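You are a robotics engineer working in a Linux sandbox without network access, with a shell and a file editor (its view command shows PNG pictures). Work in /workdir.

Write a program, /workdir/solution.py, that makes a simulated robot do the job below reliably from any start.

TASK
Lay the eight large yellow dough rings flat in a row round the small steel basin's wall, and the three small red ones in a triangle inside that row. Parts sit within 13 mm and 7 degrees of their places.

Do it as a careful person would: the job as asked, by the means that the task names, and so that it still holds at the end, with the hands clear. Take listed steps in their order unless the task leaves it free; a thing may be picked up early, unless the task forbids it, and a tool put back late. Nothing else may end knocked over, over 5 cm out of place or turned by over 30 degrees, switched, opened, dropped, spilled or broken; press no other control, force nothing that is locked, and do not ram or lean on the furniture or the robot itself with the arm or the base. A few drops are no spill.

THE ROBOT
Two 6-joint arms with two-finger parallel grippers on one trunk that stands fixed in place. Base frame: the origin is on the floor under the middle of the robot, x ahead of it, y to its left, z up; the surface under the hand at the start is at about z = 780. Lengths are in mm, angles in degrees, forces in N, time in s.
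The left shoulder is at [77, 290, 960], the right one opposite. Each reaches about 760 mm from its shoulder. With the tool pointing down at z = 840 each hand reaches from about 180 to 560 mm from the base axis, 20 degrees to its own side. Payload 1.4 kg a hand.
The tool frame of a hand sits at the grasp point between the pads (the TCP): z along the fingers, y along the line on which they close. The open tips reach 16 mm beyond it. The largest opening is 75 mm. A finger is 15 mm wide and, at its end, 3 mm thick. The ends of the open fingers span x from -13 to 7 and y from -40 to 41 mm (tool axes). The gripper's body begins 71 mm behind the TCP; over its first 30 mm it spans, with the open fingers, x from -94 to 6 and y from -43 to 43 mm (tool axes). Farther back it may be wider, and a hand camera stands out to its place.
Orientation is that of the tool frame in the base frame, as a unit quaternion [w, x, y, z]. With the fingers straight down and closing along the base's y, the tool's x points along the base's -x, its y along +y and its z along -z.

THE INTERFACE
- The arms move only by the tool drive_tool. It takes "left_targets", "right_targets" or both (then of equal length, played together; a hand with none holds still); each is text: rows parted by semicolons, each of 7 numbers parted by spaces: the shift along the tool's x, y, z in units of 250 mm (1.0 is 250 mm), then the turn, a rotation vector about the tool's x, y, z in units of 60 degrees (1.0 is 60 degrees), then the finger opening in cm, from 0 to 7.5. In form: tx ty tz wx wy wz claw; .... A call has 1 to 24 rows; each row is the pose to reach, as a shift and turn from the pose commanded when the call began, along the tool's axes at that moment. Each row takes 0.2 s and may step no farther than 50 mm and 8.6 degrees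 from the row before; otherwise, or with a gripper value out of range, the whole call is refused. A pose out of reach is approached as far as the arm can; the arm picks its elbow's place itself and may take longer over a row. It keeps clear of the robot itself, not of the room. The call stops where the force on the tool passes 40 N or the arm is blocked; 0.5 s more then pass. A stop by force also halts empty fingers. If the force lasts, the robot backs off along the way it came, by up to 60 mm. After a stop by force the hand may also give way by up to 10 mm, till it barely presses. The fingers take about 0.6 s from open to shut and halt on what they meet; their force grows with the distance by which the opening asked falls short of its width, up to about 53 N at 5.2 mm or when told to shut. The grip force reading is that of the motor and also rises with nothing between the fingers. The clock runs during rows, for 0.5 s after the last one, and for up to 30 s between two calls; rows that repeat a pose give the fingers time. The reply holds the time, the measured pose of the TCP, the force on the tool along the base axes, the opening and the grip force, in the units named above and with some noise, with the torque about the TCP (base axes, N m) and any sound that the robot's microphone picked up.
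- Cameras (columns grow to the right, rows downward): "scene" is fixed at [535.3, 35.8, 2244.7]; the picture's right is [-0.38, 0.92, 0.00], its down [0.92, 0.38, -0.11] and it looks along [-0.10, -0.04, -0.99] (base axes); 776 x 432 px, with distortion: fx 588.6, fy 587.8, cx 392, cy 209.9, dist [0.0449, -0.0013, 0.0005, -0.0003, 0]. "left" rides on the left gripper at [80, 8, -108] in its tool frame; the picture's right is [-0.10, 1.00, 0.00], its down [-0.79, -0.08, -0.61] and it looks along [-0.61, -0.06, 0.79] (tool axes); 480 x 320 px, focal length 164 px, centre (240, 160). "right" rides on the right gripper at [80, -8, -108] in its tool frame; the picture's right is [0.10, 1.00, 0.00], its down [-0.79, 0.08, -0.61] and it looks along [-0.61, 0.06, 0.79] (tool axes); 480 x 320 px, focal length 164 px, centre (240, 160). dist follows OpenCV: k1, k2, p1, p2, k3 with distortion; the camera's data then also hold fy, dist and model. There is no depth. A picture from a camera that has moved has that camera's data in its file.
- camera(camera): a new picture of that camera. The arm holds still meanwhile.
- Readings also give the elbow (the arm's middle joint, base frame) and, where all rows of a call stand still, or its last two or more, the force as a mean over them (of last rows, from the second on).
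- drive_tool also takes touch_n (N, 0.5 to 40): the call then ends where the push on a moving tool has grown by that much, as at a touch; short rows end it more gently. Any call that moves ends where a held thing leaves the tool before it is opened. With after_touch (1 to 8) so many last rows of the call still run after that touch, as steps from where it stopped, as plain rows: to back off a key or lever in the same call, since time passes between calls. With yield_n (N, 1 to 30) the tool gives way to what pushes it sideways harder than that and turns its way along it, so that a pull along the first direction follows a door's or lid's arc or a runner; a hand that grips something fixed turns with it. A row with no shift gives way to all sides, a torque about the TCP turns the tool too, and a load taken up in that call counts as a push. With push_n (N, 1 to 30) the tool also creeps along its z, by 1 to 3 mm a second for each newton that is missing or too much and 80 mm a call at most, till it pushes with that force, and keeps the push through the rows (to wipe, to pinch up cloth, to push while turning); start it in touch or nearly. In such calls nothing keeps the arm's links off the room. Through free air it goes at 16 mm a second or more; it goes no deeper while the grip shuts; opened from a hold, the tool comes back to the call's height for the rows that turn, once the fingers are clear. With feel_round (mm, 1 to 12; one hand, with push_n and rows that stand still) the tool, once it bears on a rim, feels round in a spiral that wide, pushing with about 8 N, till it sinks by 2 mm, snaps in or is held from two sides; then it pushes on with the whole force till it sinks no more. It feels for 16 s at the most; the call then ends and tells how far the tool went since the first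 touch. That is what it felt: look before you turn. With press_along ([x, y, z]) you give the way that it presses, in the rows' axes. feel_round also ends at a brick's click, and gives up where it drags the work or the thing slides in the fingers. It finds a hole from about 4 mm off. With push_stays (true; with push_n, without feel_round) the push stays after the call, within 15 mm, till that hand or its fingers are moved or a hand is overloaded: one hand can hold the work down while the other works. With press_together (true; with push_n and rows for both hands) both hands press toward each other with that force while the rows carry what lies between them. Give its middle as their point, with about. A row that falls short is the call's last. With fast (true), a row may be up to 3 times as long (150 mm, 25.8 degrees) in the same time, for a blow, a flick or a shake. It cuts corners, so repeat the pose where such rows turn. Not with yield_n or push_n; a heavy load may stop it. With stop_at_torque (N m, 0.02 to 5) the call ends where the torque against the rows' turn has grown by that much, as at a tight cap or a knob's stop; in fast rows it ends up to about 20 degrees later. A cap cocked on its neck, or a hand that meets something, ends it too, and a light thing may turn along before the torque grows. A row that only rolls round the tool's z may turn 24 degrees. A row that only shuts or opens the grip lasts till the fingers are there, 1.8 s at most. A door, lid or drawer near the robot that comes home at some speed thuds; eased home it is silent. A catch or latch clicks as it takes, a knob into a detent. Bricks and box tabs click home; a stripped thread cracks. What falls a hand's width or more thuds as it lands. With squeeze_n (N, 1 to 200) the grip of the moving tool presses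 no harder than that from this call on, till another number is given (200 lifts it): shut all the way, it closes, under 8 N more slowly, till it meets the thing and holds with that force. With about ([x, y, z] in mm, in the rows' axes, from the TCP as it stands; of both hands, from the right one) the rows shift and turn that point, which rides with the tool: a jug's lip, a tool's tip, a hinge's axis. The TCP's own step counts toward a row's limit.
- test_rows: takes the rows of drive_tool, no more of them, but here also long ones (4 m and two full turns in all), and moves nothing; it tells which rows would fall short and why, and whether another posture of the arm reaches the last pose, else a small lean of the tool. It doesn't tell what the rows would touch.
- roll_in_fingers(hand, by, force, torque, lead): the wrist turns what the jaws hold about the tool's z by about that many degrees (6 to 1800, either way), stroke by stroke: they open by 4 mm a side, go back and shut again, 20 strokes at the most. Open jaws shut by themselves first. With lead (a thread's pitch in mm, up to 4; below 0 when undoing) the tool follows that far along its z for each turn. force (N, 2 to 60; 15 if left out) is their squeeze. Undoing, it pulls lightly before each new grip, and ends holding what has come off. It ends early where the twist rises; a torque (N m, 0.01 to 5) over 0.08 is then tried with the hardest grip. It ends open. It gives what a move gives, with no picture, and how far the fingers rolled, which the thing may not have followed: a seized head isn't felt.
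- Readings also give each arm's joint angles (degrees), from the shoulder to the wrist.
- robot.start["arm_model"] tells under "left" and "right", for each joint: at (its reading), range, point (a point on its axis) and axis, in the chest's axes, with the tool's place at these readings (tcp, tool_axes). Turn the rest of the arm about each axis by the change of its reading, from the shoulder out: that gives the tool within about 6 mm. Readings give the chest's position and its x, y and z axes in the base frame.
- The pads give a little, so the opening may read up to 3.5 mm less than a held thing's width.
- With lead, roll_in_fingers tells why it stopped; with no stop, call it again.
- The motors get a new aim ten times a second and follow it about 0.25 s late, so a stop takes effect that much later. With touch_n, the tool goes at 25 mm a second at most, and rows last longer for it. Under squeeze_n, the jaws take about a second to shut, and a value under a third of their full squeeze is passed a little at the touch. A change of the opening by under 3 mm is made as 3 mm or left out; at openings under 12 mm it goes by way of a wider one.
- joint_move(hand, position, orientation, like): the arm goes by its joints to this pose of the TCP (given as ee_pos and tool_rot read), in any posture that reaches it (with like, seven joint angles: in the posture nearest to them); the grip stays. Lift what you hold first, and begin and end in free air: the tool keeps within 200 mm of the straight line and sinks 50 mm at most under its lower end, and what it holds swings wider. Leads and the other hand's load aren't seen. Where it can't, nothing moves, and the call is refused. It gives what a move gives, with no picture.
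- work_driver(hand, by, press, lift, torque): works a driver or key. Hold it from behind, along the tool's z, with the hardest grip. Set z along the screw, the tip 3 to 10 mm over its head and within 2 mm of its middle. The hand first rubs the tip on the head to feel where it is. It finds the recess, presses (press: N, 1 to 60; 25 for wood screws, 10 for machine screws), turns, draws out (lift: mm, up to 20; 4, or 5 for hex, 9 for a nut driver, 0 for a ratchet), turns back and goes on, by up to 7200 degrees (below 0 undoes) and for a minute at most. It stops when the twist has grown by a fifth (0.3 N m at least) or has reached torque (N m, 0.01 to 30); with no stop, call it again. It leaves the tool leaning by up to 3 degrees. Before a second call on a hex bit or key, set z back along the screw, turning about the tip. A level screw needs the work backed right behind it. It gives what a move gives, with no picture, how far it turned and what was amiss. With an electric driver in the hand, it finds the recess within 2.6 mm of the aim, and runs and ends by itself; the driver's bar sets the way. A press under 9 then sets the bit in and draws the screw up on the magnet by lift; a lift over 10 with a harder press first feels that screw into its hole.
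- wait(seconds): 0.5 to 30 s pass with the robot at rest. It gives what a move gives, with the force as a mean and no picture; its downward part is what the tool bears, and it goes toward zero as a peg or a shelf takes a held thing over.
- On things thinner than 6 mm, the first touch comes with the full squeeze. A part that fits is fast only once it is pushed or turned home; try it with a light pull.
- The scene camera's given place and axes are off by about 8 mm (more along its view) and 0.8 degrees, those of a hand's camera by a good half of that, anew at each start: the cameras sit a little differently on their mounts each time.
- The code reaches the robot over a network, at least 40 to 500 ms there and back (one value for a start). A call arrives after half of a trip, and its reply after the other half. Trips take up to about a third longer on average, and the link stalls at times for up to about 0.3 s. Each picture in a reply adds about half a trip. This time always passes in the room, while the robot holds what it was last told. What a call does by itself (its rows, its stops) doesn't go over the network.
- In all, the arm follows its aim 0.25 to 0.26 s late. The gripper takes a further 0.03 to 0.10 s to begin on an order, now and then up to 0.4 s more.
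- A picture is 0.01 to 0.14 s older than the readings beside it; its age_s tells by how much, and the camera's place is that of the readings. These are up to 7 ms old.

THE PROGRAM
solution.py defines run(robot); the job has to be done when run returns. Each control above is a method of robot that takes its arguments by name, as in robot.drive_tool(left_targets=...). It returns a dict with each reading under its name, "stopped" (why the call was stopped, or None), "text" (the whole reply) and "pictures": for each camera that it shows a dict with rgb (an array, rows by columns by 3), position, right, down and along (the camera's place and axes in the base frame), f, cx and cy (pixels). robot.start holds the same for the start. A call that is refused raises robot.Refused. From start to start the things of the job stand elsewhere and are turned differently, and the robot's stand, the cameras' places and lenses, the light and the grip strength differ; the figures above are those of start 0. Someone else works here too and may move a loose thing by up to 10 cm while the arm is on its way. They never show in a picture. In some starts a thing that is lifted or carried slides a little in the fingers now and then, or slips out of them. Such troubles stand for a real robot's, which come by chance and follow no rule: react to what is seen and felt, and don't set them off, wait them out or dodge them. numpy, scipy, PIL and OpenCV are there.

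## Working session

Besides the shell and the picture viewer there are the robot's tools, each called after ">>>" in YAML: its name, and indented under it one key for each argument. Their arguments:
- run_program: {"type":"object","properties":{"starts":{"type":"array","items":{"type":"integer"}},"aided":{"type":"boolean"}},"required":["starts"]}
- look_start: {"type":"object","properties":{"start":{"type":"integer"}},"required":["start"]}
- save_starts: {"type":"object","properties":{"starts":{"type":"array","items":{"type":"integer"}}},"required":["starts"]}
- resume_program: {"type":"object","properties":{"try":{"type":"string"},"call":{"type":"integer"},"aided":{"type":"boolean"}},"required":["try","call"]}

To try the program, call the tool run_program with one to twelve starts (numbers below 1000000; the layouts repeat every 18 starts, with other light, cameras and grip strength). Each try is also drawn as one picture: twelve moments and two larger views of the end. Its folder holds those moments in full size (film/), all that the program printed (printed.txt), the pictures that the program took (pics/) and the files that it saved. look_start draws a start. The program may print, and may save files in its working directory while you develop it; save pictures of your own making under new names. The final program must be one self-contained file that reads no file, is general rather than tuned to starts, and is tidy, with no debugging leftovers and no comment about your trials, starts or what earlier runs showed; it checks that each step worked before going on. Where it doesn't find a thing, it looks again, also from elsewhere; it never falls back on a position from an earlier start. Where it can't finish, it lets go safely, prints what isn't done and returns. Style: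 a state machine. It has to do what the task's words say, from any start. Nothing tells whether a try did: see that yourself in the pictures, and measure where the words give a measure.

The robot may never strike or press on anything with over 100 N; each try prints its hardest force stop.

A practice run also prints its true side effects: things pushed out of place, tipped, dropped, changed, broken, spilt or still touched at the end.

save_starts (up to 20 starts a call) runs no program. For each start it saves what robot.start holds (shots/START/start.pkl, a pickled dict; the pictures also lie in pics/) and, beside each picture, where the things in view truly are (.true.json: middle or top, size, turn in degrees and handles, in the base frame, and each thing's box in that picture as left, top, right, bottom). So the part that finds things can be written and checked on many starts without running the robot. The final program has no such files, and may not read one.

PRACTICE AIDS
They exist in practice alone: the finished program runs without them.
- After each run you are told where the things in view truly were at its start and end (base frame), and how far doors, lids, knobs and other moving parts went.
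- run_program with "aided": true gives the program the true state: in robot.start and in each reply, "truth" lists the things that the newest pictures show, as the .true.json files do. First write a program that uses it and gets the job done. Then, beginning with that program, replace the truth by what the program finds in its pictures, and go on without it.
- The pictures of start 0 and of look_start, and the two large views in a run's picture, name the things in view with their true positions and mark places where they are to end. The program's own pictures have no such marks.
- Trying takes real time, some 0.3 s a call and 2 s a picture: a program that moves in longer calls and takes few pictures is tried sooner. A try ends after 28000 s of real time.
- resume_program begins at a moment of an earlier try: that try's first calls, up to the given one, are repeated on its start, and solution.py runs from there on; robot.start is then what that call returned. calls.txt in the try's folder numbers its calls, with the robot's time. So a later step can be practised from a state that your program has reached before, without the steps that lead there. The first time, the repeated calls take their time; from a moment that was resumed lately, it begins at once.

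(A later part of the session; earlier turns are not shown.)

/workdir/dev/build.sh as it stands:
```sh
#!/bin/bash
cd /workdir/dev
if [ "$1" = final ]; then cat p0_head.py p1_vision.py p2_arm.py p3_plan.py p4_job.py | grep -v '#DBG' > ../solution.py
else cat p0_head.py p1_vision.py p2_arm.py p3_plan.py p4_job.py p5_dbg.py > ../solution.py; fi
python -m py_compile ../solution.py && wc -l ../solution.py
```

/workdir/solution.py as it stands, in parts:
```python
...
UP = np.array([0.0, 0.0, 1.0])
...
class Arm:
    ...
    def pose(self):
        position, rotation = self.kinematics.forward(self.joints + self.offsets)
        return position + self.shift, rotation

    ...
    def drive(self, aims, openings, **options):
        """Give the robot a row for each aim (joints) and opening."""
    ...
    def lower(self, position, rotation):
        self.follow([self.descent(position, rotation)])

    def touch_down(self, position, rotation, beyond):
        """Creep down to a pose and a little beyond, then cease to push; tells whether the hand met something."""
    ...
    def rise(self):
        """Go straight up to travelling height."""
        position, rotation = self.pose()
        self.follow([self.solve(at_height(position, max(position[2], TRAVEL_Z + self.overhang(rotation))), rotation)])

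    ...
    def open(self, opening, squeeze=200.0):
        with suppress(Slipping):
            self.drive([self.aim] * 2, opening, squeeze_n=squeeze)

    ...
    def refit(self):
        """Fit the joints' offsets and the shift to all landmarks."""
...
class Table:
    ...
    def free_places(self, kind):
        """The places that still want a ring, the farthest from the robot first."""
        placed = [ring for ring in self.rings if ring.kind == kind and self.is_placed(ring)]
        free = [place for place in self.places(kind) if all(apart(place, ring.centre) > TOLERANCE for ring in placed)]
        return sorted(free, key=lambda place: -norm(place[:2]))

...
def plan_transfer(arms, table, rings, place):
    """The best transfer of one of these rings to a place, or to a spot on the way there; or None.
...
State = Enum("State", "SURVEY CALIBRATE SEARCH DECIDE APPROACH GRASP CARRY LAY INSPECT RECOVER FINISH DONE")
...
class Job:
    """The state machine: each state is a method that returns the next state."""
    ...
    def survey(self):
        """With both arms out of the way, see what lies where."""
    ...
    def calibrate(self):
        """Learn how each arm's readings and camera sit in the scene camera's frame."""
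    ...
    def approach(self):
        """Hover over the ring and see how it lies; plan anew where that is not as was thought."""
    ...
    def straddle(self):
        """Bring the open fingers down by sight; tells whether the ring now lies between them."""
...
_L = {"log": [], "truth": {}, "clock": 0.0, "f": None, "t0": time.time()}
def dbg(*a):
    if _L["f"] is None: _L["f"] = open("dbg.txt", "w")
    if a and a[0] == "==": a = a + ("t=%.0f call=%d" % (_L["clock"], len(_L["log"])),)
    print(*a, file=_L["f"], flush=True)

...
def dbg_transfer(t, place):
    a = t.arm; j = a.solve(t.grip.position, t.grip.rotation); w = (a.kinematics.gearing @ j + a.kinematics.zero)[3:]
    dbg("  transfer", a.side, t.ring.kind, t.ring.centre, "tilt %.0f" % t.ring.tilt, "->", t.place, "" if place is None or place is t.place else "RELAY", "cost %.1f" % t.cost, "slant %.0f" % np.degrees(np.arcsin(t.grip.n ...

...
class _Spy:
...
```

```bash
cd /workdir; cat > dev/x_close.py <<'E'

def run(robot):
    job=_L["job"]=Job(_Spy(robot)); rng=np.random.default_rng()
    try:
        job.survey()
        while not job.calibrated: job.calibrate(); job.survey()
        def step(arm,o,**kw):
            t=_L["clock"]; s=""
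            try: arm.drive([arm.aim],o,**kw)
            except Slipping: s="!"
            return "%.1f/%.1f%s(%.1f)"%(arm.width,arm.squeeze,s,_L["clock"]-t)
        for kind,arm,n in (("red",job.arms[1],0),("red",job.arms[1],1),("yellow",job.arms[0],1),("yellow",job.arms[0],3)):
            ring=sorted([r for r in job.table.rings if r.kind==kind],key=lambda r:-r.centre[1])[n]
            place=job.table.free_places(kind)[-1]
            job.transfer=plan_transfer([arm],job.table,[ring],place); dbg_transfer(job.transfer,place)
            if job.approach() is not State.GRASP: continue
            grip=job.transfer.grip
            if not job.straddle(): dbg("no straddle"); arm.rise(); job.survey(); continue
            for block in range(4):
                if block:
                    arm.open(ring.width+8); arm.lower(grip.position+9*UP,grip.rotation); arm.touch_down(grip.position,grip.rotation,4.0)
                for c in range(6):
                    T={"red":34.2,"yellow":49.9}[kind]+rng.uniform(-0.9,0.9)
                    out=[step(arm,T+5.6)]
                    for i in range(2): out.append(step(arm,arm.width-2.1))
                    if c%3==2: out.append("h"+step(arm,arm.width))
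                    dbg("    CLOSE",kind,*out,"z%.1f"%(arm.pose()[0]-grip.position)[2])
            arm.open(ring.width+8); arm.refit(); arm.rise(); job.survey()
    except Exception:
        dbg(traceback.format_exc()); print(traceback.format_exc()[-300:])
    print("clock %.0f"%_L["clock"])
E
dev/build.sh; cat dev/x_close.py >> solution.py; python -m py_compile solution.py
```

```text
1691 ../solution.py
```

>>> run_program:
  starts: [5,23,41,59,77,95,113,131,149,167,185,203]

```text
start 5: the program ran to its end; ended at 720 s after 477 calls; force stops 0; side effects: none; picture: runs/041_start5/film.png
truly, at the start (base frame, mm): small steel basin middle [455.0, -65.0, 799.0], turned -87.0 degrees; large yellow dough ring middle [394.0, 383.0, 797.0], turned -168.0 degrees; large yellow dough ring middle [394.0, 299.0, 797.0], turned -133.0 degrees; large yellow dough ring middle [402.0, 215.0, 797.0], turned -160.0 degrees; large yellow dough ring middle [391.0, 114.0, 797.0], turned 30.0 degrees; large yellow dough ring middle [477.0, 389.0, 797.0], turned 94.0 degrees; large yellow dough ring middle [485.0, 302.0, 797.0], turned -162.0 degrees; large yellow dough ring middle [489.0, 215.0, 797.0], turned -10.0 degrees; large yellow dough ring middle [517.0, 127.0, 797.0], turned 8.0 degrees; small red dough ring middle [421.0, -356.0, 797.0], turned 94.0 degrees; small red dough ring middle [410.0, -463.0, 797.0], turned -58.0 degrees; small red dough ring middle [352.0, -506.0, 797.0], turned -42.0 degrees; narrow pastry board middle [426.0, -409.0, 786.0], turned -114.0 degrees; wide pastry board middle [441.0, 257.0, 786.0], turned -87.0 degrees
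truly, at the end (base frame, mm): small steel basin middle [455.0, -65.0, 799.0], turned -87.0 degrees; large yellow dough ring middle [394.0, 382.0, 797.0], turned -163.0 degrees; large yellow dough ring middle [394.0, 299.0, 797.0], turned -128.0 degrees; large yellow dough ring middle [402.0, 215.0, 797.0], turned -160.0 degrees; large yellow dough ring middle [391.0, 114.0, 797.0], turned 30.0 degrees; large yellow dough ring middle [477.0, 389.0, 797.0], turned 94.0 degrees; large yellow dough ring middle [485.0, 302.0, 797.0], turned -162.0 degrees; large yellow dough ring middle [489.0, 215.0, 797.0], turned -10.0 degrees; large yellow dough ring middle [517.0, 127.0, 797.0], turned 8.0 degrees; small red dough ring middle [422.0, -356.0, 797.0], turned 99.0 degrees; small red dough ring middle [410.0, -463.0, 797.0], turned -57.0 degrees; small red dough ring middle [353.0, -506.0, 797.0], turned -42.0 degrees; bottle cap middle [460.0, 642.0, 1028.0], turned -90.0 degrees; green water bottle middle [460.0, 642.0, 907.0], turned -90.0 degrees; narrow pastry board middle [426.0, -409.0, 786.0], turned -114.0 degrees
truly, parts that move: kitchen scale tare button slides from 0 (shut) to 2 (open) mm: -0 at the start, -0 to -0 on the way, -0 at the end; hanging ring turns from -1 (shut) to 100 (open) degrees: -0.4 at the start, -0.4 to -0.4 on the way, -0.4 at the end
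clock 720

start 23: the program ran to its end; ended at 765 s after 510 calls; force stops 0; side effects: none; picture: runs/041_start23/film.png
truly, at the start (base frame, mm): small steel basin middle [455.0, -66.0, 799.0], turned -87.0 degrees; large yellow dough ring middle [394.0, 383.0, 797.0], turned -168.0 degrees; large yellow dough ring middle [395.0, 299.0, 797.0], turned -133.0 degrees; large yellow dough ring middle [402.0, 215.0, 797.0], turned -160.0 degrees; large yellow dough ring middle [391.0, 114.0, 797.0], turned 30.0 degrees; large yellow dough ring middle [477.0, 389.0, 797.0], turned 94.0 degrees; large yellow dough ring middle [485.0, 302.0, 797.0], turned -162.0 degrees; large yellow dough ring middle [489.0, 215.0, 797.0], turned -10.0 degrees; large yellow dough ring middle [517.0, 127.0, 797.0], turned 8.0 degrees; small red dough ring middle [421.0, -357.0, 797.0], turned 94.0 degrees; small red dough ring middle [410.0, -463.0, 797.0], turned -58.0 degrees; small red dough ring middle [352.0, -506.0, 797.0], turned -42.0 degrees; wide pastry board middle [441.0, 257.0, 786.0], turned -87.0 degrees; narrow pastry board middle [425.0, -409.0, 786.0], turned -114.0 degrees
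truly, at the end (base frame, mm): small steel basin middle [455.0, -66.0, 799.0], turned -87.0 degrees; large yellow dough ring middle [391.0, 383.0, 797.0], turned -164.0 degrees; large yellow dough ring middle [393.0, 300.0, 797.0], turned -138.0 degrees; large yellow dough ring middle [402.0, 215.0, 797.0], turned -160.0 degrees; large yellow dough ring middle [391.0, 114.0, 797.0], turned 30.0 degrees; large yellow dough ring middle [477.0, 389.0, 797.0], turned 94.0 degrees; large yellow dough ring middle [485.0, 302.0, 797.0], turned -162.0 degrees; large yellow dough ring middle [489.0, 215.0, 797.0], turned -10.0 degrees; large yellow dough ring middle [517.0, 127.0, 797.0], turned 8.0 degrees; small red dough ring middle [422.0, -356.0, 797.0], turned 99.0 degrees; small red dough ring middle [410.0, -463.0, 797.0], turned -63.0 degrees; small red dough ring middle [352.0, -506.0, 797.0], turned -42.0 degrees; bottle cap middle [460.0, 642.0, 1028.0], turned -90.0 degrees; green water bottle middle [460.0, 642.0, 907.0], turned -90.0 degrees; narrow pastry board middle [426.0, -409.0, 786.0], turned -114.0 degrees
truly, parts that move: hanging ring turns from -1 (shut) to 100 (open) degrees: -0.4 at the start, -0.4 to -0.4 on the way, -0.4 at the end; kitchen scale tare button slides from 0 (shut) to 2 (open) mm: -0 at the start, -0 to -0 on the way, -0 at the end
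clock 764

start 41: the program ran to its end; ended at 625 s after 492 calls; force stops 0; side effects: none; picture: runs/041_start41/film.png
truly, at the start (base frame, mm): small steel basin middle [455.0, -66.0, 799.0], turned -87.0 degrees; large yellow dough ring middle [394.0, 383.0, 797.0], turned -168.0 degrees; large yellow dough ring middle [395.0, 299.0, 797.0], turned -133.0 degrees; large yellow dough ring middle [402.0, 215.0, 797.0], turned -160.0 degrees; large yellow dough ring middle [391.0, 114.0, 797.0], turned 30.0 degrees; large yellow dough ring middle [477.0, 389.0, 797.0], turned 94.0 degrees; large yellow dough ring middle [485.0, 302.0, 797.0], turned -162.0 degrees; large yellow dough ring middle [489.0, 215.0, 797.0], turned -10.0 degrees; large yellow dough ring middle [517.0, 127.0, 797.0], turned 8.0 degrees; small red dough ring middle [421.0, -357.0, 797.0], turned 94.0 degrees; small red dough ring middle [410.0, -463.0, 797.0], turned -58.0 degrees; small red dough ring middle [352.0, -506.0, 797.0], turned -42.0 degrees; bottle cap middle [460.0, 642.0, 1028.0], turned -90.0 degrees; green water bottle middle [460.0, 642.0, 907.0], turned -90.0 degrees; narrow pastry board middle [425.0, -409.0, 786.0], turned -114.0 degrees; wide pastry board middle [441.0, 257.0, 786.0], turned -87.0 degrees
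truly, at the end (base frame, mm): small steel basin middle [455.0, -66.0, 799.0], turned -87.0 degrees; large yellow dough ring middle [395.0, 383.0, 797.0], turned -165.0 degrees; large yellow dough ring middle [394.0, 298.0, 797.0], turned -129.0 degrees; large yellow dough ring middle [402.0, 215.0, 797.0], turned -160.0 degrees; large yellow dough ring middle [391.0, 114.0, 797.0], turned 30.0 degrees; large yellow dough ring middle [477.0, 389.0, 797.0], turned 94.0 degrees; large yellow dough ring middle [485.0, 302.0, 797.0], turned -162.0 degrees; large yellow dough ring middle [489.0, 215.0, 797.0], turned -10.0 degrees; large yellow dough ring middle [517.0, 127.0, 797.0], turned 8.0 degrees; small red dough ring middle [421.0, -357.0, 797.0], turned 97.0 degrees; small red dough ring middle [410.0, -463.0, 797.0], turned -57.0 degrees; small red dough ring middle [352.0, -506.0, 797.0], turned -42.0 degrees; green water bottle middle [460.0, 642.0, 907.0], turned -90.0 degrees; narrow pastry board middle [426.0, -409.0, 786.0], turned -114.0 degrees
truly, parts that move: hanging ring turns from -1 (shut) to 100 (open) degrees: -0.4 at the start, -0.4 to -0.4 on the way, -0.4 at the end; kitchen scale tare button slides from 0 (shut) to 2 (open) mm: -0 at the start, -0 to -0 on the way, -0 at the end
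clock 625

start 59: the program ran to its end; ended at 731 s after 499 calls; force stops 0; side effects: none; picture: runs/041_start59/film.png
truly, at the start (base frame, mm): small steel basin middle [455.0, -65.0, 799.0], turned -87.0 degrees; large yellow dough ring middle [394.0, 383.0, 797.0], turned -168.0 degrees; large yellow dough ring middle [394.0, 299.0, 797.0], turned -133.0 degrees; large yellow dough ring middle [402.0, 215.0, 797.0], turned -160.0 degrees; large yellow dough ring middle [391.0, 114.0, 797.0], turned 30.0 degrees; large yellow dough ring middle [477.0, 389.0, 797.0], turned 94.0 degrees; large yellow dough ring middle [485.0, 302.0, 797.0], turned -162.0 degrees; large yellow dough ring middle [489.0, 215.0, 797.0], turned -10.0 degrees; large yellow dough ring middle [517.0, 127.0, 797.0], turned 8.0 degrees; small red dough ring middle [421.0, -356.0, 797.0], turned 94.0 degrees; small red dough ring middle [410.0, -463.0, 797.0], turned -58.0 degrees; small red dough ring middle [352.0, -506.0, 797.0], turned -42.0 degrees; bottle cap middle [460.0, 642.0, 1028.0], turned -90.0 degrees; narrow pastry board middle [426.0, -409.0, 786.0], turned -114.0 degrees; green water bottle middle [460.0, 642.0, 907.0], turned -90.0 degrees; wide pastry board middle [441.0, 257.0, 786.0], turned -87.0 degrees
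truly, at the end (base frame, mm): small steel basin middle [455.0, -65.0, 799.0], turned -87.0 degrees; large yellow dough ring middle [395.0, 383.0, 797.0], turned -165.0 degrees; large yellow dough ring middle [395.0, 299.0, 797.0], turned -129.0 degrees; large yellow dough ring middle [402.0, 215.0, 797.0], turned -160.0 degrees; large yellow dough ring middle [391.0, 115.0, 797.0], turned 30.0 degrees; large yellow dough ring middle [477.0, 389.0, 797.0], turned 94.0 degrees; large yellow dough ring middle [485.0, 302.0, 797.0], turned -162.0 degrees; large yellow dough ring middle [489.0, 215.0, 797.0], turned -10.0 degrees; large yellow dough ring middle [517.0, 127.0, 797.0], turned 8.0 degrees; small red dough ring middle [422.0, -356.0, 797.0], turned 98.0 degrees; small red dough ring middle [409.0, -463.0, 797.0], turned -61.0 degrees; small red dough ring middle [353.0, -507.0, 797.0], turned -42.0 degrees; narrow pastry board middle [426.0, -409.0, 786.0], turned -114.0 degrees
truly, parts that move: hanging ring turns from -1 (shut) to 100 (open) degrees: -0.4 at the start, -0.4 to -0.4 on the way, -0.4 at the end; kitchen scale tare button slides from 0 (shut) to 2 (open) mm: -0 at the start, -0 to -0 on the way, -0 at the end
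clock 730

start 77: the program ran to its end; ended at 678 s after 494 calls; force stops 0; side effects: none; picture: runs/041_start77/film.png
truly, at the start (base frame, mm): small steel basin middle [455.0, -66.0, 799.0], turned -87.0 degrees; large yellow dough ring middle [394.0, 383.0, 797.0], turned -168.0 degrees; large yellow dough ring middle [395.0, 299.0, 797.0], turned -133.0 degrees; large yellow dough ring middle [402.0, 215.0, 797.0], turned -160.0 degrees; large yellow dough ring middle [391.0, 114.0, 797.0], turned 30.0 degrees; large yellow dough ring middle [477.0, 389.0, 797.0], turned 94.0 degrees; large yellow dough ring middle [485.0, 302.0, 797.0], turned -162.0 degrees; large yellow dough ring middle [489.0, 215.0, 797.0], turned -10.0 degrees; large yellow dough ring middle [517.0, 127.0, 797.0], turned 8.0 degrees; small red dough ring middle [421.0, -357.0, 797.0], turned 94.0 degrees; small red dough ring middle [410.0, -463.0, 797.0], turned -58.0 degrees; small red dough ring middle [352.0, -506.0, 797.0], turned -42.0 degrees; wide pastry board middle [441.0, 257.0, 786.0], turned -87.0 degrees; narrow pastry board middle [425.0, -409.0, 786.0], turned -114.0 degrees
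truly, at the end (base frame, mm): small steel basin middle [455.0, -66.0, 799.0], turned -87.0 degrees; large yellow dough ring middle [395.0, 383.0, 797.0], turned -174.0 degrees; large yellow dough ring middle [395.0, 299.0, 797.0], turned -129.0 degrees; large yellow dough ring middle [402.0, 215.0, 797.0], turned -160.0 degrees; large yellow dough ring middle [391.0, 114.0, 797.0], turned 30.0 degrees; large yellow dough ring middle [477.0, 389.0, 797.0], turned 94.0 degrees; large yellow dough ring middle [485.0, 302.0, 797.0], turned -162.0 degrees; large yellow dough ring middle [489.0, 215.0, 797.0], turned -10.0 degrees; large yellow dough ring middle [517.0, 127.0, 797.0], turned 8.0 degrees; small red dough ring middle [421.0, -357.0, 797.0], turned 92.0 degrees; small red dough ring middle [409.0, -462.0, 797.0], turned -52.0 degrees; small red dough ring middle [352.0, -506.0, 797.0], turned -42.0 degrees; green water bottle middle [460.0, 642.0, 907.0], turned -90.0 degrees; narrow pastry board middle [425.0, -409.0, 786.0], turned -114.0 degrees
truly, parts that move: hanging ring turns from -1 (shut) to 100 (open) degrees: -0.4 at the start, -0.4 to -0.4 on the way, -0.4 at the end
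clock 678

start 95: the program ran to its end; ended at 625 s after 489 calls; force stops 0; side effects: none; picture: runs/041_start95/film.png
truly, at the start (base frame, mm): small steel basin middle [455.0, -66.0, 799.0], turned -87.0 degrees; large yellow dough ring middle [394.0, 383.0, 797.0], turned -168.0 degrees; large yellow dough ring middle [395.0, 299.0, 797.0], turned -133.0 degrees; large yellow dough ring middle [402.0, 215.0, 797.0], turned -160.0 degrees; large yellow dough ring middle [391.0, 114.0, 797.0], turned 30.0 degrees; large yellow dough ring middle [477.0, 389.0, 797.0], turned 94.0 degrees; large yellow dough ring middle [485.0, 302.0, 797.0], turned -162.0 degrees; large yellow dough ring middle [489.0, 215.0, 797.0], turned -10.0 degrees; large yellow dough ring middle [517.0, 127.0, 797.0], turned 8.0 degrees; small red dough ring middle [421.0, -357.0, 797.0], turned 94.0 degrees; small red dough ring middle [410.0, -463.0, 797.0], turned -58.0 degrees; small red dough ring middle [352.0, -506.0, 797.0], turned -42.0 degrees; bottle cap middle [460.0, 642.0, 1028.0], turned -90.0 degrees; green water bottle middle [460.0, 642.0, 907.0], turned -90.0 degrees; wide pastry board middle [441.0, 257.0, 786.0], turned -87.0 degrees; narrow pastry board middle [425.0, -409.0, 786.0], turned -114.0 degrees
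truly, at the end (base frame, mm): small steel basin middle [455.0, -66.0, 799.0], turned -87.0 degrees; large yellow dough ring middle [391.0, 383.0, 797.0], turned -168.0 degrees; large yellow dough ring middle [392.0, 300.0, 797.0], turned -139.0 degrees; large yellow dough ring middle [402.0, 215.0, 797.0], turned -160.0 degrees; large yellow dough ring middle [391.0, 114.0, 797.0], turned 30.0 degrees; large yellow dough ring middle [477.0, 389.0, 797.0], turned 94.0 degrees; large yellow dough ring middle [485.0, 302.0, 797.0], turned -162.0 degrees; large yellow dough ring middle [489.0, 215.0, 797.0], turned -10.0 degrees; large yellow dough ring middle [517.0, 127.0, 797.0], turned 8.0 degrees; small red dough ring middle [421.0, -357.0, 797.0], turned 91.0 degrees; small red dough ring middle [411.0, -464.0, 797.0], turned -59.0 degrees; small red dough ring middle [352.0, -507.0, 797.0], turned -42.0 degrees; green water bottle middle [460.0, 642.0, 907.0], turned -90.0 degrees; narrow pastry board middle [425.0, -409.0, 786.0], turned -114.0 degrees
truly, parts that move: kitchen scale tare button slides from 0 (shut) to 2 (open) mm: -0 at the start, -0 to -0 on the way, -0 at the end
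clock 625

start 113: the program ran to its end; ended at 564 s after 396 calls; force stops 0; side effects: rg red broken; picture: runs/041_start113/film.png
truly, at the start (base frame, mm): small steel basin middle [455.0, -66.0, 799.0], turned -87.0 degrees; large yellow dough ring middle [394.0, 383.0, 797.0], turned -168.0 degrees; large yellow dough ring middle [395.0, 299.0, 797.0], turned -133.0 degrees; large yellow dough ring middle [402.0, 215.0, 797.0], turned -160.0 degrees; large yellow dough ring middle [391.0, 114.0, 797.0], turned 30.0 degrees; large yellow dough ring middle [477.0, 389.0, 797.0], turned 94.0 degrees; large yellow dough ring middle [485.0, 302.0, 797.0], turned -162.0 degrees; large yellow dough ring middle [489.0, 215.0, 797.0], turned -10.0 degrees; large yellow dough ring middle [517.0, 127.0, 797.0], turned 8.0 degrees; small red dough ring middle [421.0, -357.0, 797.0], turned 94.0 degrees; small red dough ring middle [410.0, -463.0, 797.0], turned -58.0 degrees; small red dough ring middle [352.0, -506.0, 797.0], turned -42.0 degrees; bottle cap middle [460.0, 642.0, 1028.0], turned -90.0 degrees; green water bottle middle [460.0, 642.0, 907.0], turned -90.0 degrees; narrow pastry board middle [425.0, -409.0, 786.0], turned -114.0 degrees; wide pastry board middle [441.0, 257.0, 786.0], turned -87.0 degrees
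truly, at the end (base frame, mm): small steel basin middle [455.0, -66.0, 799.0], turned -87.0 degrees; large yellow dough ring middle [394.0, 385.0, 797.0], turned -170.0 degrees; large yellow dough ring middle [394.0, 297.0, 797.0], turned -128.0 degrees; large yellow dough ring middle [402.0, 215.0, 797.0], turned -160.0 degrees; large yellow dough ring middle [391.0, 114.0, 797.0], turned 30.0 degrees; large yellow dough ring middle [477.0, 389.0, 797.0], turned 94.0 degrees; large yellow dough ring middle [485.0, 302.0, 797.0], turned -162.0 degrees; large yellow dough ring middle [489.0, 215.0, 797.0], turned -10.0 degrees; large yellow dough ring middle [517.0, 127.0, 797.0], turned 8.0 degrees; small red dough ring middle [436.0, -412.0, 797.0], turned 97.0 degrees; small red dough ring middle [414.0, -465.0, 797.0], turned -56.0 degrees; small red dough ring middle [347.0, -506.0, 793.0], turned -40.0 degrees; bottle cap middle [460.0, 642.0, 1028.0], turned -90.0 degrees; green water bottle middle [460.0, 642.0, 907.0], turned -90.0 degrees; narrow pastry board middle [429.0, -410.0, 786.0], turned -113.0 degrees
truly, parts that move: hanging ring turns from -1 (shut) to 100 (open) degrees: -0.4 at the start, -0.4 to -0.4 on the way, -0.4 at the end; kitchen scale tare button slides from 0 (shut) to 2 (open) mm: -0 at the start, -0 to -0 on the way, -0 at the end
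clock 563

start 131: the program ran to its end; ended at 564 s after 386 calls; force stops 0; side effects: rg red broken; picture: runs/041_start131/film.png
truly, at the start (base frame, mm): small steel basin middle [455.0, -66.0, 799.0], turned -87.0 degrees; large yellow dough ring middle [394.0, 383.0, 797.0], turned -168.0 degrees; large yellow dough ring middle [395.0, 299.0, 797.0], turned -133.0 degrees; large yellow dough ring middle [402.0, 215.0, 797.0], turned -160.0 degrees; large yellow dough ring middle [391.0, 114.0, 797.0], turned 30.0 degrees; large yellow dough ring middle [477.0, 389.0, 797.0], turned 94.0 degrees; large yellow dough ring middle [485.0, 302.0, 797.0], turned -162.0 degrees; large yellow dough ring middle [489.0, 215.0, 797.0], turned -10.0 degrees; large yellow dough ring middle [517.0, 127.0, 797.0], turned 8.0 degrees; small red dough ring middle [421.0, -357.0, 797.0], turned 94.0 degrees; small red dough ring middle [410.0, -463.0, 797.0], turned -58.0 degrees; small red dough ring middle [352.0, -506.0, 797.0], turned -42.0 degrees; narrow pastry board middle [425.0, -409.0, 786.0], turned -114.0 degrees; wide pastry board middle [441.0, 257.0, 786.0], turned -87.0 degrees
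truly, at the end (base frame, mm): small steel basin middle [455.0, -66.0, 799.0], turned -87.0 degrees; large yellow dough ring middle [394.0, 384.0, 797.0], turned -164.0 degrees; large yellow dough ring middle [418.0, 280.0, 797.0], turned -133.0 degrees; large yellow dough ring middle [402.0, 215.0, 797.0], turned -160.0 degrees; large yellow dough ring middle [391.0, 114.0, 797.0], turned 30.0 degrees; large yellow dough ring middle [477.0, 389.0, 797.0], turned 94.0 degrees; large yellow dough ring middle [485.0, 301.0, 797.0], turned -162.0 degrees; large yellow dough ring middle [489.0, 215.0, 797.0], turned -10.0 degrees; large yellow dough ring middle [517.0, 127.0, 797.0], turned 8.0 degrees; small red dough ring middle [421.0, -356.0, 797.0], turned 88.0 degrees; small red dough ring middle [408.0, -463.0, 797.0], turned -57.0 degrees; small red dough ring middle [351.0, -507.0, 797.0], turned -42.0 degrees; wide pastry board middle [441.0, 257.0, 786.0], turned -87.0 degrees; hanging ring middle [672.0, 463.0, 785.0], turned to -0.4 degrees (shut -1.0, open 100.0); striped board middle [722.0, 309.0, 788.0], turned -73.0 degrees; green water bottle middle [460.0, 642.0, 907.0], turned -90.0 degrees
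truly, parts that move: hanging ring turns from -1 (shut) to 100 (open) degrees: -0.4 at the start, -0.4 to -0.4 on the way, -0.4 at the end; kitchen scale tare button slides from 0 (shut) to 2 (open) mm: -0 at the start, -0 to -0 on the way, -0 at the end
clock 563

start 149: the program ran to its end; ended at 723 s after 492 calls; force stops 0; side effects: rg red broken; rg red broken; picture: runs/041_start149/film.png
truly, at the start (base frame, mm): small steel basin middle [455.0, -66.0, 799.0], turned -87.0 degrees; large yellow dough ring middle [394.0, 383.0, 797.0], turned -168.0 degrees; large yellow dough ring middle [395.0, 299.0, 797.0], turned -133.0 degrees; large yellow dough ring middle [402.0, 215.0, 797.0], turned -160.0 degrees; large yellow dough ring middle [391.0, 114.0, 797.0], turned 30.0 degrees; large yellow dough ring middle [477.0, 389.0, 797.0], turned 94.0 degrees; large yellow dough ring middle [485.0, 302.0, 797.0], turned -162.0 degrees; large yellow dough ring middle [489.0, 215.0, 797.0], turned -10.0 degrees; large yellow dough ring middle [517.0, 127.0, 797.0], turned 8.0 degrees; small red dough ring middle [421.0, -357.0, 797.0], turned 94.0 degrees; small red dough ring middle [410.0, -463.0, 797.0], turned -58.0 degrees; small red dough ring middle [352.0, -506.0, 797.0], turned -42.0 degrees; wide pastry board middle [441.0, 257.0, 786.0], turned -87.0 degrees; narrow pastry board middle [425.0, -409.0, 786.0], turned -114.0 degrees
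truly, at the end (base frame, mm): small steel basin middle [455.0, -66.0, 799.0], turned -87.0 degrees; large yellow dough ring middle [394.0, 383.0, 797.0], turned -165.0 degrees; large yellow dough ring middle [395.0, 299.0, 797.0], turned -140.0 degrees; large yellow dough ring middle [402.0, 215.0, 797.0], turned -160.0 degrees; large yellow dough ring middle [391.0, 114.0, 797.0], turned 30.0 degrees; large yellow dough ring middle [478.0, 389.0, 797.0], turned 94.0 degrees; large yellow dough ring middle [485.0, 302.0, 797.0], turned -162.0 degrees; large yellow dough ring middle [489.0, 215.0, 797.0], turned -10.0 degrees; large yellow dough ring middle [517.0, 127.0, 797.0], turned 8.0 degrees; small red dough ring middle [424.0, -357.0, 797.0], turned 92.0 degrees; small red dough ring middle [414.0, -464.0, 797.0], turned -54.0 degrees; small red dough ring middle [356.0, -507.0, 797.0], turned -43.0 degrees; green water bottle middle [460.0, 642.0, 907.0], turned -90.0 degrees; narrow pastry board middle [432.0, -413.0, 786.0], turned -115.0 degrees
truly, parts that move: kitchen scale tare button slides from 0 (shut) to 2 (open) mm: -0 at the start, -0 to -0 on the way, -0 at the end
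clock 723

start 167: the program ran to its end; ended at 623 s after 487 calls; force stops 0; side effects: none; picture: runs/041_start167/film.png
truly, at the start (base frame, mm): small steel basin middle [455.0, -66.0, 799.0], turned -87.0 degrees; large yellow dough ring middle [394.0, 383.0, 797.0], turned -168.0 degrees; large yellow dough ring middle [395.0, 299.0, 797.0], turned -133.0 degrees; large yellow dough ring middle [402.0, 215.0, 797.0], turned -160.0 degrees; large yellow dough ring middle [391.0, 114.0, 797.0], turned 30.0 degrees; large yellow dough ring middle [477.0, 389.0, 797.0], turned 94.0 degrees; large yellow dough ring middle [485.0, 302.0, 797.0], turned -162.0 degrees; large yellow dough ring middle [489.0, 215.0, 797.0], turned -10.0 degrees; large yellow dough ring middle [517.0, 127.0, 797.0], turned 8.0 degrees; small red dough ring middle [421.0, -357.0, 797.0], turned 94.0 degrees; small red dough ring middle [410.0, -463.0, 797.0], turned -58.0 degrees; small red dough ring middle [352.0, -506.0, 797.0], turned -42.0 degrees; wide pastry board middle [441.0, 257.0, 786.0], turned -87.0 degrees; narrow pastry board middle [425.0, -409.0, 786.0], turned -114.0 degrees
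truly, at the end (base frame, mm): small steel basin middle [455.0, -66.0, 799.0], turned -87.0 degrees; large yellow dough ring middle [394.0, 382.0, 797.0], turned -162.0 degrees; large yellow dough ring middle [394.0, 298.0, 797.0], turned -135.0 degrees; large yellow dough ring middle [402.0, 215.0, 797.0], turned -160.0 degrees; large yellow dough ring middle [391.0, 114.0, 797.0], turned 30.0 degrees; large yellow dough ring middle [477.0, 389.0, 797.0], turned 94.0 degrees; large yellow dough ring middle [485.0, 302.0, 797.0], turned -162.0 degrees; large yellow dough ring middle [489.0, 215.0, 797.0], turned -10.0 degrees; large yellow dough ring middle [517.0, 127.0, 797.0], turned 8.0 degrees; small red dough ring middle [419.0, -357.0, 797.0], turned 87.0 degrees; small red dough ring middle [410.0, -463.0, 797.0], turned -57.0 degrees; small red dough ring middle [352.0, -506.0, 797.0], turned -42.0 degrees; bottle cap middle [460.0, 642.0, 1028.0], turned -90.0 degrees; green water bottle middle [460.0, 642.0, 907.0], turned -90.0 degrees; narrow pastry board middle [425.0, -409.0, 786.0], turned -114.0 degrees
truly, parts that move: hanging ring turns from -1 (shut) to 100 (open) degrees: -0.4 at the start, -0.4 to -0.4 on the way, -0.4 at the end; kitchen scale tare button slides from 0 (shut) to 2 (open) mm: -0 at the start, -0 to -0 on the way, -0 at the end
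clock 623

start 185: the program ran to its end; ended at 685 s after 485 calls; force stops 0; side effects: none; picture: runs/041_start185/film.png
truly, at the start (base frame, mm): small steel basin middle [455.0, -65.0, 799.0], turned -87.0 degrees; large yellow dough ring middle [394.0, 383.0, 797.0], turned -168.0 degrees; large yellow dough ring middle [394.0, 299.0, 797.0], turned -133.0 degrees; large yellow dough ring middle [402.0, 215.0, 797.0], turned -160.0 degrees; large yellow dough ring middle [391.0, 114.0, 797.0], turned 30.0 degrees; large yellow dough ring middle [477.0, 389.0, 797.0], turned 94.0 degrees; large yellow dough ring middle [485.0, 302.0, 797.0], turned -162.0 degrees; large yellow dough ring middle [489.0, 215.0, 797.0], turned -10.0 degrees; large yellow dough ring middle [517.0, 127.0, 797.0], turned 8.0 degrees; small red dough ring middle [421.0, -356.0, 797.0], turned 94.0 degrees; small red dough ring middle [410.0, -463.0, 797.0], turned -58.0 degrees; small red dough ring middle [352.0, -506.0, 797.0], turned -42.0 degrees; narrow pastry board middle [426.0, -409.0, 786.0], turned -114.0 degrees; wide pastry board middle [441.0, 257.0, 786.0], turned -87.0 degrees
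truly, at the end (base frame, mm): small steel basin middle [455.0, -65.0, 799.0], turned -87.0 degrees; large yellow dough ring middle [392.0, 381.0, 797.0], turned -166.0 degrees; large yellow dough ring middle [392.0, 301.0, 797.0], turned -133.0 degrees; large yellow dough ring middle [402.0, 215.0, 797.0], turned -160.0 degrees; large yellow dough ring middle [391.0, 114.0, 797.0], turned 30.0 degrees; large yellow dough ring middle [477.0, 389.0, 797.0], turned 94.0 degrees; large yellow dough ring middle [485.0, 302.0, 797.0], turned -162.0 degrees; large yellow dough ring middle [489.0, 215.0, 797.0], turned -10.0 degrees; large yellow dough ring middle [517.0, 127.0, 797.0], turned 8.0 degrees; small red dough ring middle [422.0, -357.0, 797.0], turned 91.0 degrees; small red dough ring middle [411.0, -462.0, 797.0], turned -63.0 degrees; small red dough ring middle [352.0, -506.0, 797.0], turned -42.0 degrees; green water bottle middle [460.0, 642.0, 907.0], turned -90.0 degrees; narrow pastry board middle [425.0, -409.0, 786.0], turned -114.0 degrees
truly, parts that move: hanging ring turns from -1 (shut) to 100 (open) degrees: -0.4 at the start, -0.4 to -0.4 on the way, -0.4 at the end; kitchen scale tare button slides from 0 (shut) to 2 (open) mm: -0 at the start, -0 to -0 on the way, -0 at the end
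clock 684

start 203: the program ran to its end; ended at 706 s after 485 calls; force stops 0; side effects: rg red broken; picture: runs/041_start203/film.png
truly, at the start (base frame, mm): small steel basin middle [455.0, -66.0, 799.0], turned -87.0 degrees; large yellow dough ring middle [394.0, 383.0, 797.0], turned -168.0 degrees; large yellow dough ring middle [395.0, 299.0, 797.0], turned -133.0 degrees; large yellow dough ring middle [402.0, 215.0, 797.0], turned -160.0 degrees; large yellow dough ring middle [391.0, 114.0, 797.0], turned 30.0 degrees; large yellow dough ring middle [477.0, 389.0, 797.0], turned 94.0 degrees; large yellow dough ring middle [485.0, 302.0, 797.0], turned -162.0 degrees; large yellow dough ring middle [489.0, 215.0, 797.0], turned -10.0 degrees; large yellow dough ring middle [517.0, 127.0, 797.0], turned 8.0 degrees; small red dough ring middle [421.0, -357.0, 797.0], turned 94.0 degrees; small red dough ring middle [410.0, -463.0, 797.0], turned -58.0 degrees; small red dough ring middle [352.0, -506.0, 797.0], turned -42.0 degrees; narrow pastry board middle [425.0, -409.0, 786.0], turned -114.0 degrees; wide pastry board middle [441.0, 257.0, 786.0], turned -87.0 degrees
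truly, at the end (base frame, mm): small steel basin middle [455.0, -66.0, 799.0], turned -87.0 degrees; large yellow dough ring middle [393.0, 382.0, 797.0], turned -161.0 degrees; large yellow dough ring middle [395.0, 299.0, 797.0], turned -129.0 degrees; large yellow dough ring middle [402.0, 215.0, 797.0], turned -160.0 degrees; large yellow dough ring middle [391.0, 114.0, 797.0], turned 30.0 degrees; large yellow dough ring middle [477.0, 389.0, 797.0], turned 94.0 degrees; large yellow dough ring middle [485.0, 301.0, 797.0], turned -162.0 degrees; large yellow dough ring middle [489.0, 215.0, 797.0], turned -10.0 degrees; large yellow dough ring middle [517.0, 127.0, 797.0], turned 8.0 degrees; small red dough ring middle [423.0, -358.0, 797.0], turned 105.0 degrees; small red dough ring middle [418.0, -466.0, 797.0], turned -57.0 degrees; small red dough ring middle [361.0, -508.0, 797.0], turned -43.0 degrees; green water bottle middle [460.0, 642.0, 907.0], turned -90.0 degrees; narrow pastry board middle [436.0, -412.0, 786.0], turned -114.0 degrees
truly, parts that move: hanging ring turns from -1 (shut) to 100 (open) degrees: -0.4 at the start, -0.4 to -0.4 on the way, -0.4 at the end; kitchen scale tare button slides from 0 (shut) to 2 (open) mm: -0 at the start, -0 to -0 on the way, -0 at the end
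clock 706
```

```bash
cd /workdir; cat > dev/an_close.py <<'E'
import re,sys,glob,numpy as np
R=[]
for d in sorted(glob.glob('/workdir/runs/%s_*'%sys.argv[1])):
    for l in open(d+'/dbg.txt'):
        if 'transfer' in l: n=0
        if 'CLOSE' not in l: continue
        n+=1
        kind=l.split()[1]
        S=[(float(a),float(b),c=='!',float(t)) for a,b,c,t in re.findall(r'([\d.]+)/([\d.]+)(!?)\(([\d.]+)\)',l)]
        bad=False
        for i in (1,2):
            dw=S[i][0]-S[i-1][0]; an=not(-3.35<dw<-2.35) or S[i][1]>3.5 or S[i][3]>1.75
            R.append((kind=='red',i,S[i-1][0],S[i-1][1],dw,S[i][1],S[i][2],an)); bad|=an
        if len(S)>3 and abs(S[3][0]-S[2][0])>0.5: bad=True
        if bad: print(d[-8:],n,l.strip()[6:])
R=np.array(R,float)
for k in (1,0):
    for i in (1,2):
        s=R[(R[:,0]==k)&(R[:,1]==i)]
        print('red' if k else 'yellow','step',i,' '.join('f0 %.1f-%.1f: %d/%d'%(a,b,s[(s[:,3]>=a)&(s[:,3]<b),7].sum(),((s[:,3]>=a)&(s[:,3]<b)).sum()) for a,b in((0,.3),(.3,.8),(.8,1.3),(1.3,99))))
E
python dev/an_close.py 041 | cut -c1-130
```

```text
start113 2 red 39.4/0.0(1.1) 36.5/0.5(1.4) 33.1/2.3(1.1) z4.2
start113 4 red 39.1/0.1(1.1) 36.5/1.3(1.4) 32.9/2.6(1.1) z4.2
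start113 10 red 39.6/0.1(0.9) 36.7/0.2(1.4) 33.1/1.4(1.2) z4.5
start113 13 red 39.6/0.0(1.2) 36.5/0.7(1.4) 33.1/2.1(0.9) z4.3
start113 14 red 39.1/0.0(1.1) 36.2/0.2(1.5) 32.6/1.7(0.9) z4.4
start113 16 red 39.8/0.1(1.1) 36.7/0.1(1.5) 33.1/1.7(1.1) z4.4
start113 22 red 40.3/0.0(1.3) 37.2/0.1(1.4) 35.0/0.1(1.7) z5.2
start113 1 yellow 55.4/0.1(1.1) 52.6/0.1(1.0) 48.7/1.7(0.9) z2.8
start113 5 yellow 55.2/0.1(1.1) 52.3/0.9(0.9) 48.5/1.2(1.1) z2.8
start113 10 yellow 55.2/0.1(0.9) 52.1/0.5(1.4) 48.5/1.2(1.2) z2.5
start113 12 yellow 54.7/0.1(1.0) 52.1/1.6(0.9) 48.2/1.7(0.9) h48.2/2.0(0.9) z2.5
start113 16 yellow 55.2/0.0(1.1) 52.1/0.2(1.5) 48.7/2.2(0.9) z2.2
start113 17 yellow 55.7/0.0(1.1) 52.8/0.1(1.5) 50.4/3.6(1.4) z2.2
start113 20 yellow 55.2/0.1(0.9) 52.1/0.2(1.4) 48.5/1.6(1.2) z2.9
start113 24 yellow 55.0/0.0(0.9) 52.1/1.1(1.4) 48.2/1.2(1.2) h48.5/1.4(0.9) z2.9
start113 1 yellow 55.4/0.1(1.1) 52.6/0.8(0.9) 48.7/1.8(1.1) z0.5
start113 2 yellow 55.7/0.0(1.2) 53.0/0.6(1.4) 49.2/1.6(1.1) z0.5
start113 5 yellow 55.9/0.1(1.1) 53.0/0.4(0.9) 49.2/1.0(1.1) z0.5
start113 7 yellow 54.5/0.1(0.9) 51.6/1.4(1.4) 47.8/1.3(1.2) z0.6
start113 9 yellow 55.0/0.1(1.4) 52.1/0.4(0.9) 48.5/1.6(0.9) h48.5/1.9(0.9) z0.5
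start113 13 yellow 55.2/0.0(1.1) 52.3/0.7(1.0) 48.5/2.1(0.9) z0.3
start113 20 yellow 55.4/0.0(0.9) 52.3/0.1(1.4) 50.2/4.1(1.5) z0.6
start131 1 red 40.5/0.1(1.2) 37.4/0.0(0.9) 35.7/0.0(1.7) z4.4
start131 3 red 39.0/0.0(1.0) 35.9/0.3(1.5) 32.5/2.5(0.9) h32.5/2.2(1.0) z4.4
start131 3 red 39.7/0.0(1.0) 36.9/0.4(0.9) 34.6/0.1(1.7) h34.6/1.2(0.9) z2.0
start131 2 yellow 55.3/0.0(1.1) 52.4/1.5(1.0) 48.8/1.5(1.0) z3.2
start131 5 yellow 55.1/0.0(1.1) 52.2/0.3(1.6) 48.5/1.4(1.1) z3.3
start131 15 yellow 54.5/0.0(1.1) 52.1/2.2(1.5) 49.8/3.4(1.0) h49.6/2.8(1.0) z3.2
start131 18 yellow 55.9/0.1(0.9) 52.8/0.0(1.5) 50.5/3.3(1.4) h50.4/2.0(1.0) z3.3
start131 21 yellow 55.5/0.0(1.1) 52.4/0.2(1.0) 50.2/3.3(1.0) h50.2/2.9(1.0) z2.9
start131 24 yellow 55.3/0.0(1.0) 52.2/0.0(1.5) 50.0/3.0(1.4) h50.0/2.2(1.0) z2.9
start149 4 red 38.8/0.1(1.0) 35.8/0.1(1.0) 33.8/0.1(1.7) z3.8
start149 6 red 39.2/0.1(1.0) 36.4/1.0(1.5) 34.6/0.0(1.7) h34.6/0.6(1.0) z5.6
start149 1 yellow 55.0/0.1(1.2) 52.0/0.1(1.5) 49.8/0.5(1.7) z1.1
start149 7 yellow 54.8/0.1(1.2) 51.6/0.5(1.5) 48.0/1.0(1.2) z1.1
start149 24 yellow 55.0/0.0(1.2) 52.0/0.7(1.0) 48.4/1.1(1.0) h48.4/0.9(1.0) z2.4
start185 10 red 38.5/0.0(1.1) 35.5/1.4(1.5) 33.3/2.1!(1.1) z5.0
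start185 13 red 40.0/0.1(1.2) 37.4/0.5(0.9) 35.9/0.1(1.3) z4.1
start185 23 red 40.3/0.1(0.9) 37.4/0.0(1.4) 35.9/0.2(1.5) z1.9
start185 4 yellow 55.9/0.0(1.2) 52.5/0.1(1.4) 50.0/0.2(0.9) z2.6
start185 14 yellow 55.5/0.1(1.1) 52.5/0.0(1.5) 50.3/2.7(0.9) z2.3
start203 6 red 39.6/0.1(1.0) 36.8/0.6(1.5) 33.2/2.1(1.1) h33.2/2.0(1.0) z4.7
start203 7 red 39.2/0.0(1.2) 36.4/1.1(1.5) 32.8/2.5(1.1) z5.1
start203 8 red 38.8/0.1(1.2) 36.0/1.3(1.5) 32.4/2.5(1.0) z5.3
start203 9 red 39.6/0.0(1.2) 36.8/1.4(0.9) 33.2/1.6(1.0) h33.2/2.0(1.0) z5.4
start203 10 red 39.2/0.0(1.2) 36.4/1.0(1.0) 32.8/2.3(1.2) z5.4
start203 11 red 39.6/0.0(1.2) 36.8/0.4(1.5) 33.2/1.7(1.2) z5.4
start203 13 red 39.2/0.1(1.3) 36.4/0.7(1.5) 32.8/2.3(1.2) z5.2
start203 15 red 39.2/0.1(1.1) 36.4/1.2(1.0) 32.8/2.4(1.0) h32.8/2.6(1.0) z5.5
start203 16 red 39.6/0.0(1.0) 36.8/0.1(1.0) 33.2/1.9(1.1) z5.5
start203 17 red 39.2/0.2(1.2) 36.4/0.8(1.0) 32.8/2.2(1.0) z5.5
start203 1 red 39.6/0.1(1.2) 36.8/1.0(1.4) 33.2/1.6(1.2) z3.4
start203 3 red 39.2/0.1(1.2) 36.4/1.2(1.5) 32.8/1.9(1.2) h32.8/2.0(0.9) z3.5
start203 8 red 39.2/0.2(1.3) 36.4/1.2(1.5) 32.8/1.5(1.2) z3.5
start203 10 red 39.2/0.0(1.2) 36.4/1.0(1.4) 32.8/1.6(1.2) z3.6
start203 11 red 39.6/0.2(1.2) 36.8/0.2(0.9) 33.2/1.7(1.0) z3.6
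start203 14 red 39.6/0.0(1.2) 36.8/0.3(1.5) 33.2/1.8(1.2) z3.4
start203 15 red 39.2/0.1(1.1) 36.4/1.3(1.0) 32.8/2.2(1.2) h32.8/2.4(1.0) z3.4
start203 16 red 39.6/0.1(1.1) 36.8/0.5(1.5) 33.2/1.9(1.0) z3.4
start203 19 red 39.6/0.0(1.1) 36.8/0.8(1.5) 33.2/1.6(1.0) z3.4
start203 21 red 39.6/0.2(1.0) 36.8/0.4(1.5) 33.2/2.1(1.1) h33.2/1.6(1.0) z3.7
start203 22 red 39.2/0.2(1.2) 36.4/0.2(1.0) 32.8/1.8(1.2) z3.7
start203 23 red 39.6/0.0(1.2) 36.8/0.7(1.5) 33.2/1.9(1.1) z3.8
start203 24 red 39.2/0.0(1.0) 36.4/0.8(1.0) 34.8/0.1(1.7) h34.8/0.1(1.0) z3.8
start203 1 yellow 56.0/0.1(1.5) 53.2/1.0(1.0) 51.2/12.3(1.7) z2.2
start203 2 yellow 54.8/0.0(1.4) 52.0/0.8(1.0) 48.4/1.9(1.1) z2.2
start203 3 yellow 55.6/0.1(1.0) 52.8/0.3(1.0) 49.2/1.8!(1.7) h49.2/1.8(0.9) z2.3
start203 4 yellow 55.2/0.1(1.2) 52.4/0.8(1.0) 48.8/1.6(1.1) z2.3
start203 6 yellow 54.8/0.0(1.0) 52.0/1.2(1.5) 48.4/2.2(1.1) h48.4/2.6(1.0) z2.4
start203 7 yellow 54.4/0.0(1.0) 51.6/1.5(1.4) 49.6/0.0!(1.3) z2.3
start203 9 yellow 55.2/0.1(1.1) 52.4/1.1(1.5) 48.8/1.1(1.1) h48.8/2.0(1.1) z2.3
start203 12 yellow 55.2/0.1(1.2) 52.4/1.0(1.4) 48.8/1.6(1.2) h48.8/1.8(1.0) z2.4
start203 13 yellow 54.4/0.0(1.2) 51.6/1.2(1.5) 48.8/0.4(1.9) z2.7
start203 1 yellow 55.6/0.1(1.2) 52.8/1.2(1.4) 49.2/1.4(1.2) z0.3
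start203 2 yellow 55.2/0.1(1.2) 52.4/1.0(0.9) 48.8/1.0(1.2) z0.4
start203 3 yellow 54.4/0.1(1.2) 52.0/0.7(1.5) 48.0/1.8(1.1) h48.0/1.7(1.0) z0.4
start203 6 yellow 55.6/0.1(1.2) 52.8/0.2(1.5) 48.8/1.1(1.1) h48.8/1.2(1.0) z0.4
start203 7 yellow 55.2/0.0(1.2) 52.0/0.4(1.0) 48.4/1.3(1.2) z0.2
start203 9 yellow 54.8/0.0(1.1) 52.0/0.9(1.5) 48.0/1.6(1.0) h48.0/1.1(1.0) z0.2
start203 14 yellow 54.8/0.1(1.1) 52.0/1.1(1.0) 48.4/1.8(1.2) z0.4
_start95 1 red 39.5/0.1(1.0) 36.6/0.3(0.8) 33.0/2.1(0.8) z4.0
_start95 6 red 39.8/0.1(0.9) 36.8/0.1(1.4) 33.1/1.3(1.0) h33.3/1.2(0.8) z3.8
_start95 7 red 39.0/0.1(1.0) 36.2/1.1(1.4) 32.6/2.4(1.0) z3.7
_start95 8 red 39.7/0.0(1.0) 36.8/0.5(0.8) 33.1/1.8(0.9) z3.7
_start95 11 red 39.5/0.0(1.0) 36.6/0.5(0.7) 33.0/1.6(1.1) z3.7
_start95 16 red 39.8/0.0(1.0) 36.8/0.1(1.3) 33.1/1.7(1.0) z4.0
_start95 17 red 39.0/0.0(0.8) 36.3/1.1(0.8) 32.6/1.7(0.8) z4.0
_start95 19 red 39.8/0.1(1.0) 36.8/0.6(1.4) 33.3/1.9(0.8) z4.0
_start95 23 red 39.7/0.1(0.8) 36.8/0.3(0.8) 33.1/1.6(1.0) z3.9
_start95 1 red 39.4/0.0(1.0) 36.5/1.0(1.3) 33.0/2.1(0.8) z1.0
_start95 3 red 39.2/0.0(0.8) 36.5/1.3(0.8) 33.0/2.0(1.0) h33.0/2.6(0.8) z1.0
_start95 4 red 38.9/0.1(1.0) 36.2/1.6(0.8) 34.6/0.0(1.5) z1.1
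_start95 1 yellow 55.0/0.2(1.0) 52.2/0.4(1.3) 48.5/2.2(1.0) z1.7
_start95 2 yellow 54.6/0.0(1.0) 51.7/0.4(1.4) 48.2/1.7(0.9) z1.7
_start95 3 yellow 55.0/0.0(1.1) 52.3/0.2(1.3) 48.6/1.9(1.0) h48.6/2.5(0.8) z1.8
_start95 4 yellow 55.7/0.0(0.8) 52.8/0.7(0.8) 49.1/2.2(0.8) z1.7
_start95 5 yellow 55.0/0.1(1.0) 52.2/0.6(0.8) 48.6/1.5(0.8) z1.8
_start95 6 yellow 54.6/0.1(0.8) 51.7/0.7(1.3) 48.2/2.0(1.0) h48.2/2.1(0.8) z1.8
_start95 7 yellow 55.2/0.0(1.0) 52.3/0.5(0.8) 48.6/1.8(1.0) z1.3
_start95 8 yellow 54.7/0.2(1.0) 51.8/0.3(1.3) 48.2/2.1(1.0) z1.4
_start95 9 yellow 55.2/0.2(1.0) 52.5/0.5(0.8) 48.6/2.0(1.0) h48.6/2.4(0.8) z1.4
_start95 10 yellow 55.7/0.0(0.9) 53.0/0.7(1.4) 49.3/2.3(0.9) z1.4
_start95 11 yellow 55.2/0.1(1.0) 52.3/0.5(1.4) 48.6/2.6(1.3) z1.4
_start95 12 yellow 55.7/0.2(1.0) 52.8/0.4(1.3) 49.1/1.7(1.0) h49.1/1.4(0.9) z1.4
_start95 13 yellow 55.2/0.2(0.8) 52.5/1.6(0.8) 48.6/2.2(1.0) z1.4
_start95 14 yellow 54.7/0.1(1.0) 52.0/1.1(1.3) 48.3/2.4(1.0) z1.4
_start95 15 yellow 56.3/0.1(1.0) 53.4/0.2(0.8) 49.8/0.8(1.1) h49.8/1.1(0.8) z1.4
_start95 16 yellow 55.8/0.1(1.0) 53.0/0.5(1.3) 49.3/1.6(1.0) z1.5
_start95 17 yellow 56.3/0.1(1.0) 53.4/0.4(1.3) 49.8/1.6(1.0) z1.5
_start95 18 yellow 56.8/0.1(1.0) 53.9/0.2(1.3) 50.2/0.8(1.0) h50.2/1.3(0.8) z1.5
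_start95 19 yellow 55.2/0.1(1.0) 52.5/0.8(0.8) 48.8/1.8(1.0) z1.4
_start95 20 yellow 54.7/0.0(1.0) 51.8/0.7(1.3) 47.5/2.8(1.0) z1.4
_start95 21 yellow 55.2/0.1(0.8) 52.5/1.0(1.3) 48.8/1.4(1.0) h48.8/1.7(0.7) z1.4
_start95 22 yellow 54.7/0.1(1.0) 52.0/0.8(1.3) 48.3/1.8(1.0) z1.4
_start95 23 yellow 56.3/0.0(1.4) 53.6/0.6(1.3) 49.8/0.9(1.0) z1.4
_start95 24 yellow 55.8/0.0(1.0) 53.0/0.3(1.3) 49.4/1.7(1.0) h49.4/1.3(0.8) z1.4
_start95 1 yellow 55.4/0.0(1.0) 52.6/0.7(1.3) 49.0/1.3(1.0) z0.0
_start95 2 yellow 54.9/0.1(1.0) 52.2/1.2(1.3) 48.5/2.0(0.8) z0.0
_start95 3 yellow 54.6/0.0(1.0) 51.7/1.0(1.3) 49.9/1.5(1.5) h49.8/1.5(0.8) z0.1
_start95 5 yellow 55.0/0.0(0.8) 52.2/0.3(1.3) 48.3/1.4(1.2) z0.2
_start95 17 yellow 54.7/0.0(1.0) 51.8/0.2(1.3) 48.2/1.4(1.0) z0.0
red step 1 f0 0.0-0.3: 0/547 f0 0.3-0.8: 0/2 f0 0.8-1.3: 0/3 f0 1.3-99.0: 0/0
red step 2 f0 0.0-0.3: 12/281 f0 0.3-0.8: 17/129 f0 0.8-1.3: 14/102 f0 1.3-99.0: 7/40
yellow step 1 f0 0.0-0.3: 1/551 f0 0.3-0.8: 0/1 f0 0.8-1.3: 0/0 f0 1.3-99.0: 0/0
yellow step 2 f0 0.0-0.3: 15/298 f0 0.3-0.8: 29/132 f0 0.8-1.3: 20/95 f0 1.3-99.0: 6/27
```

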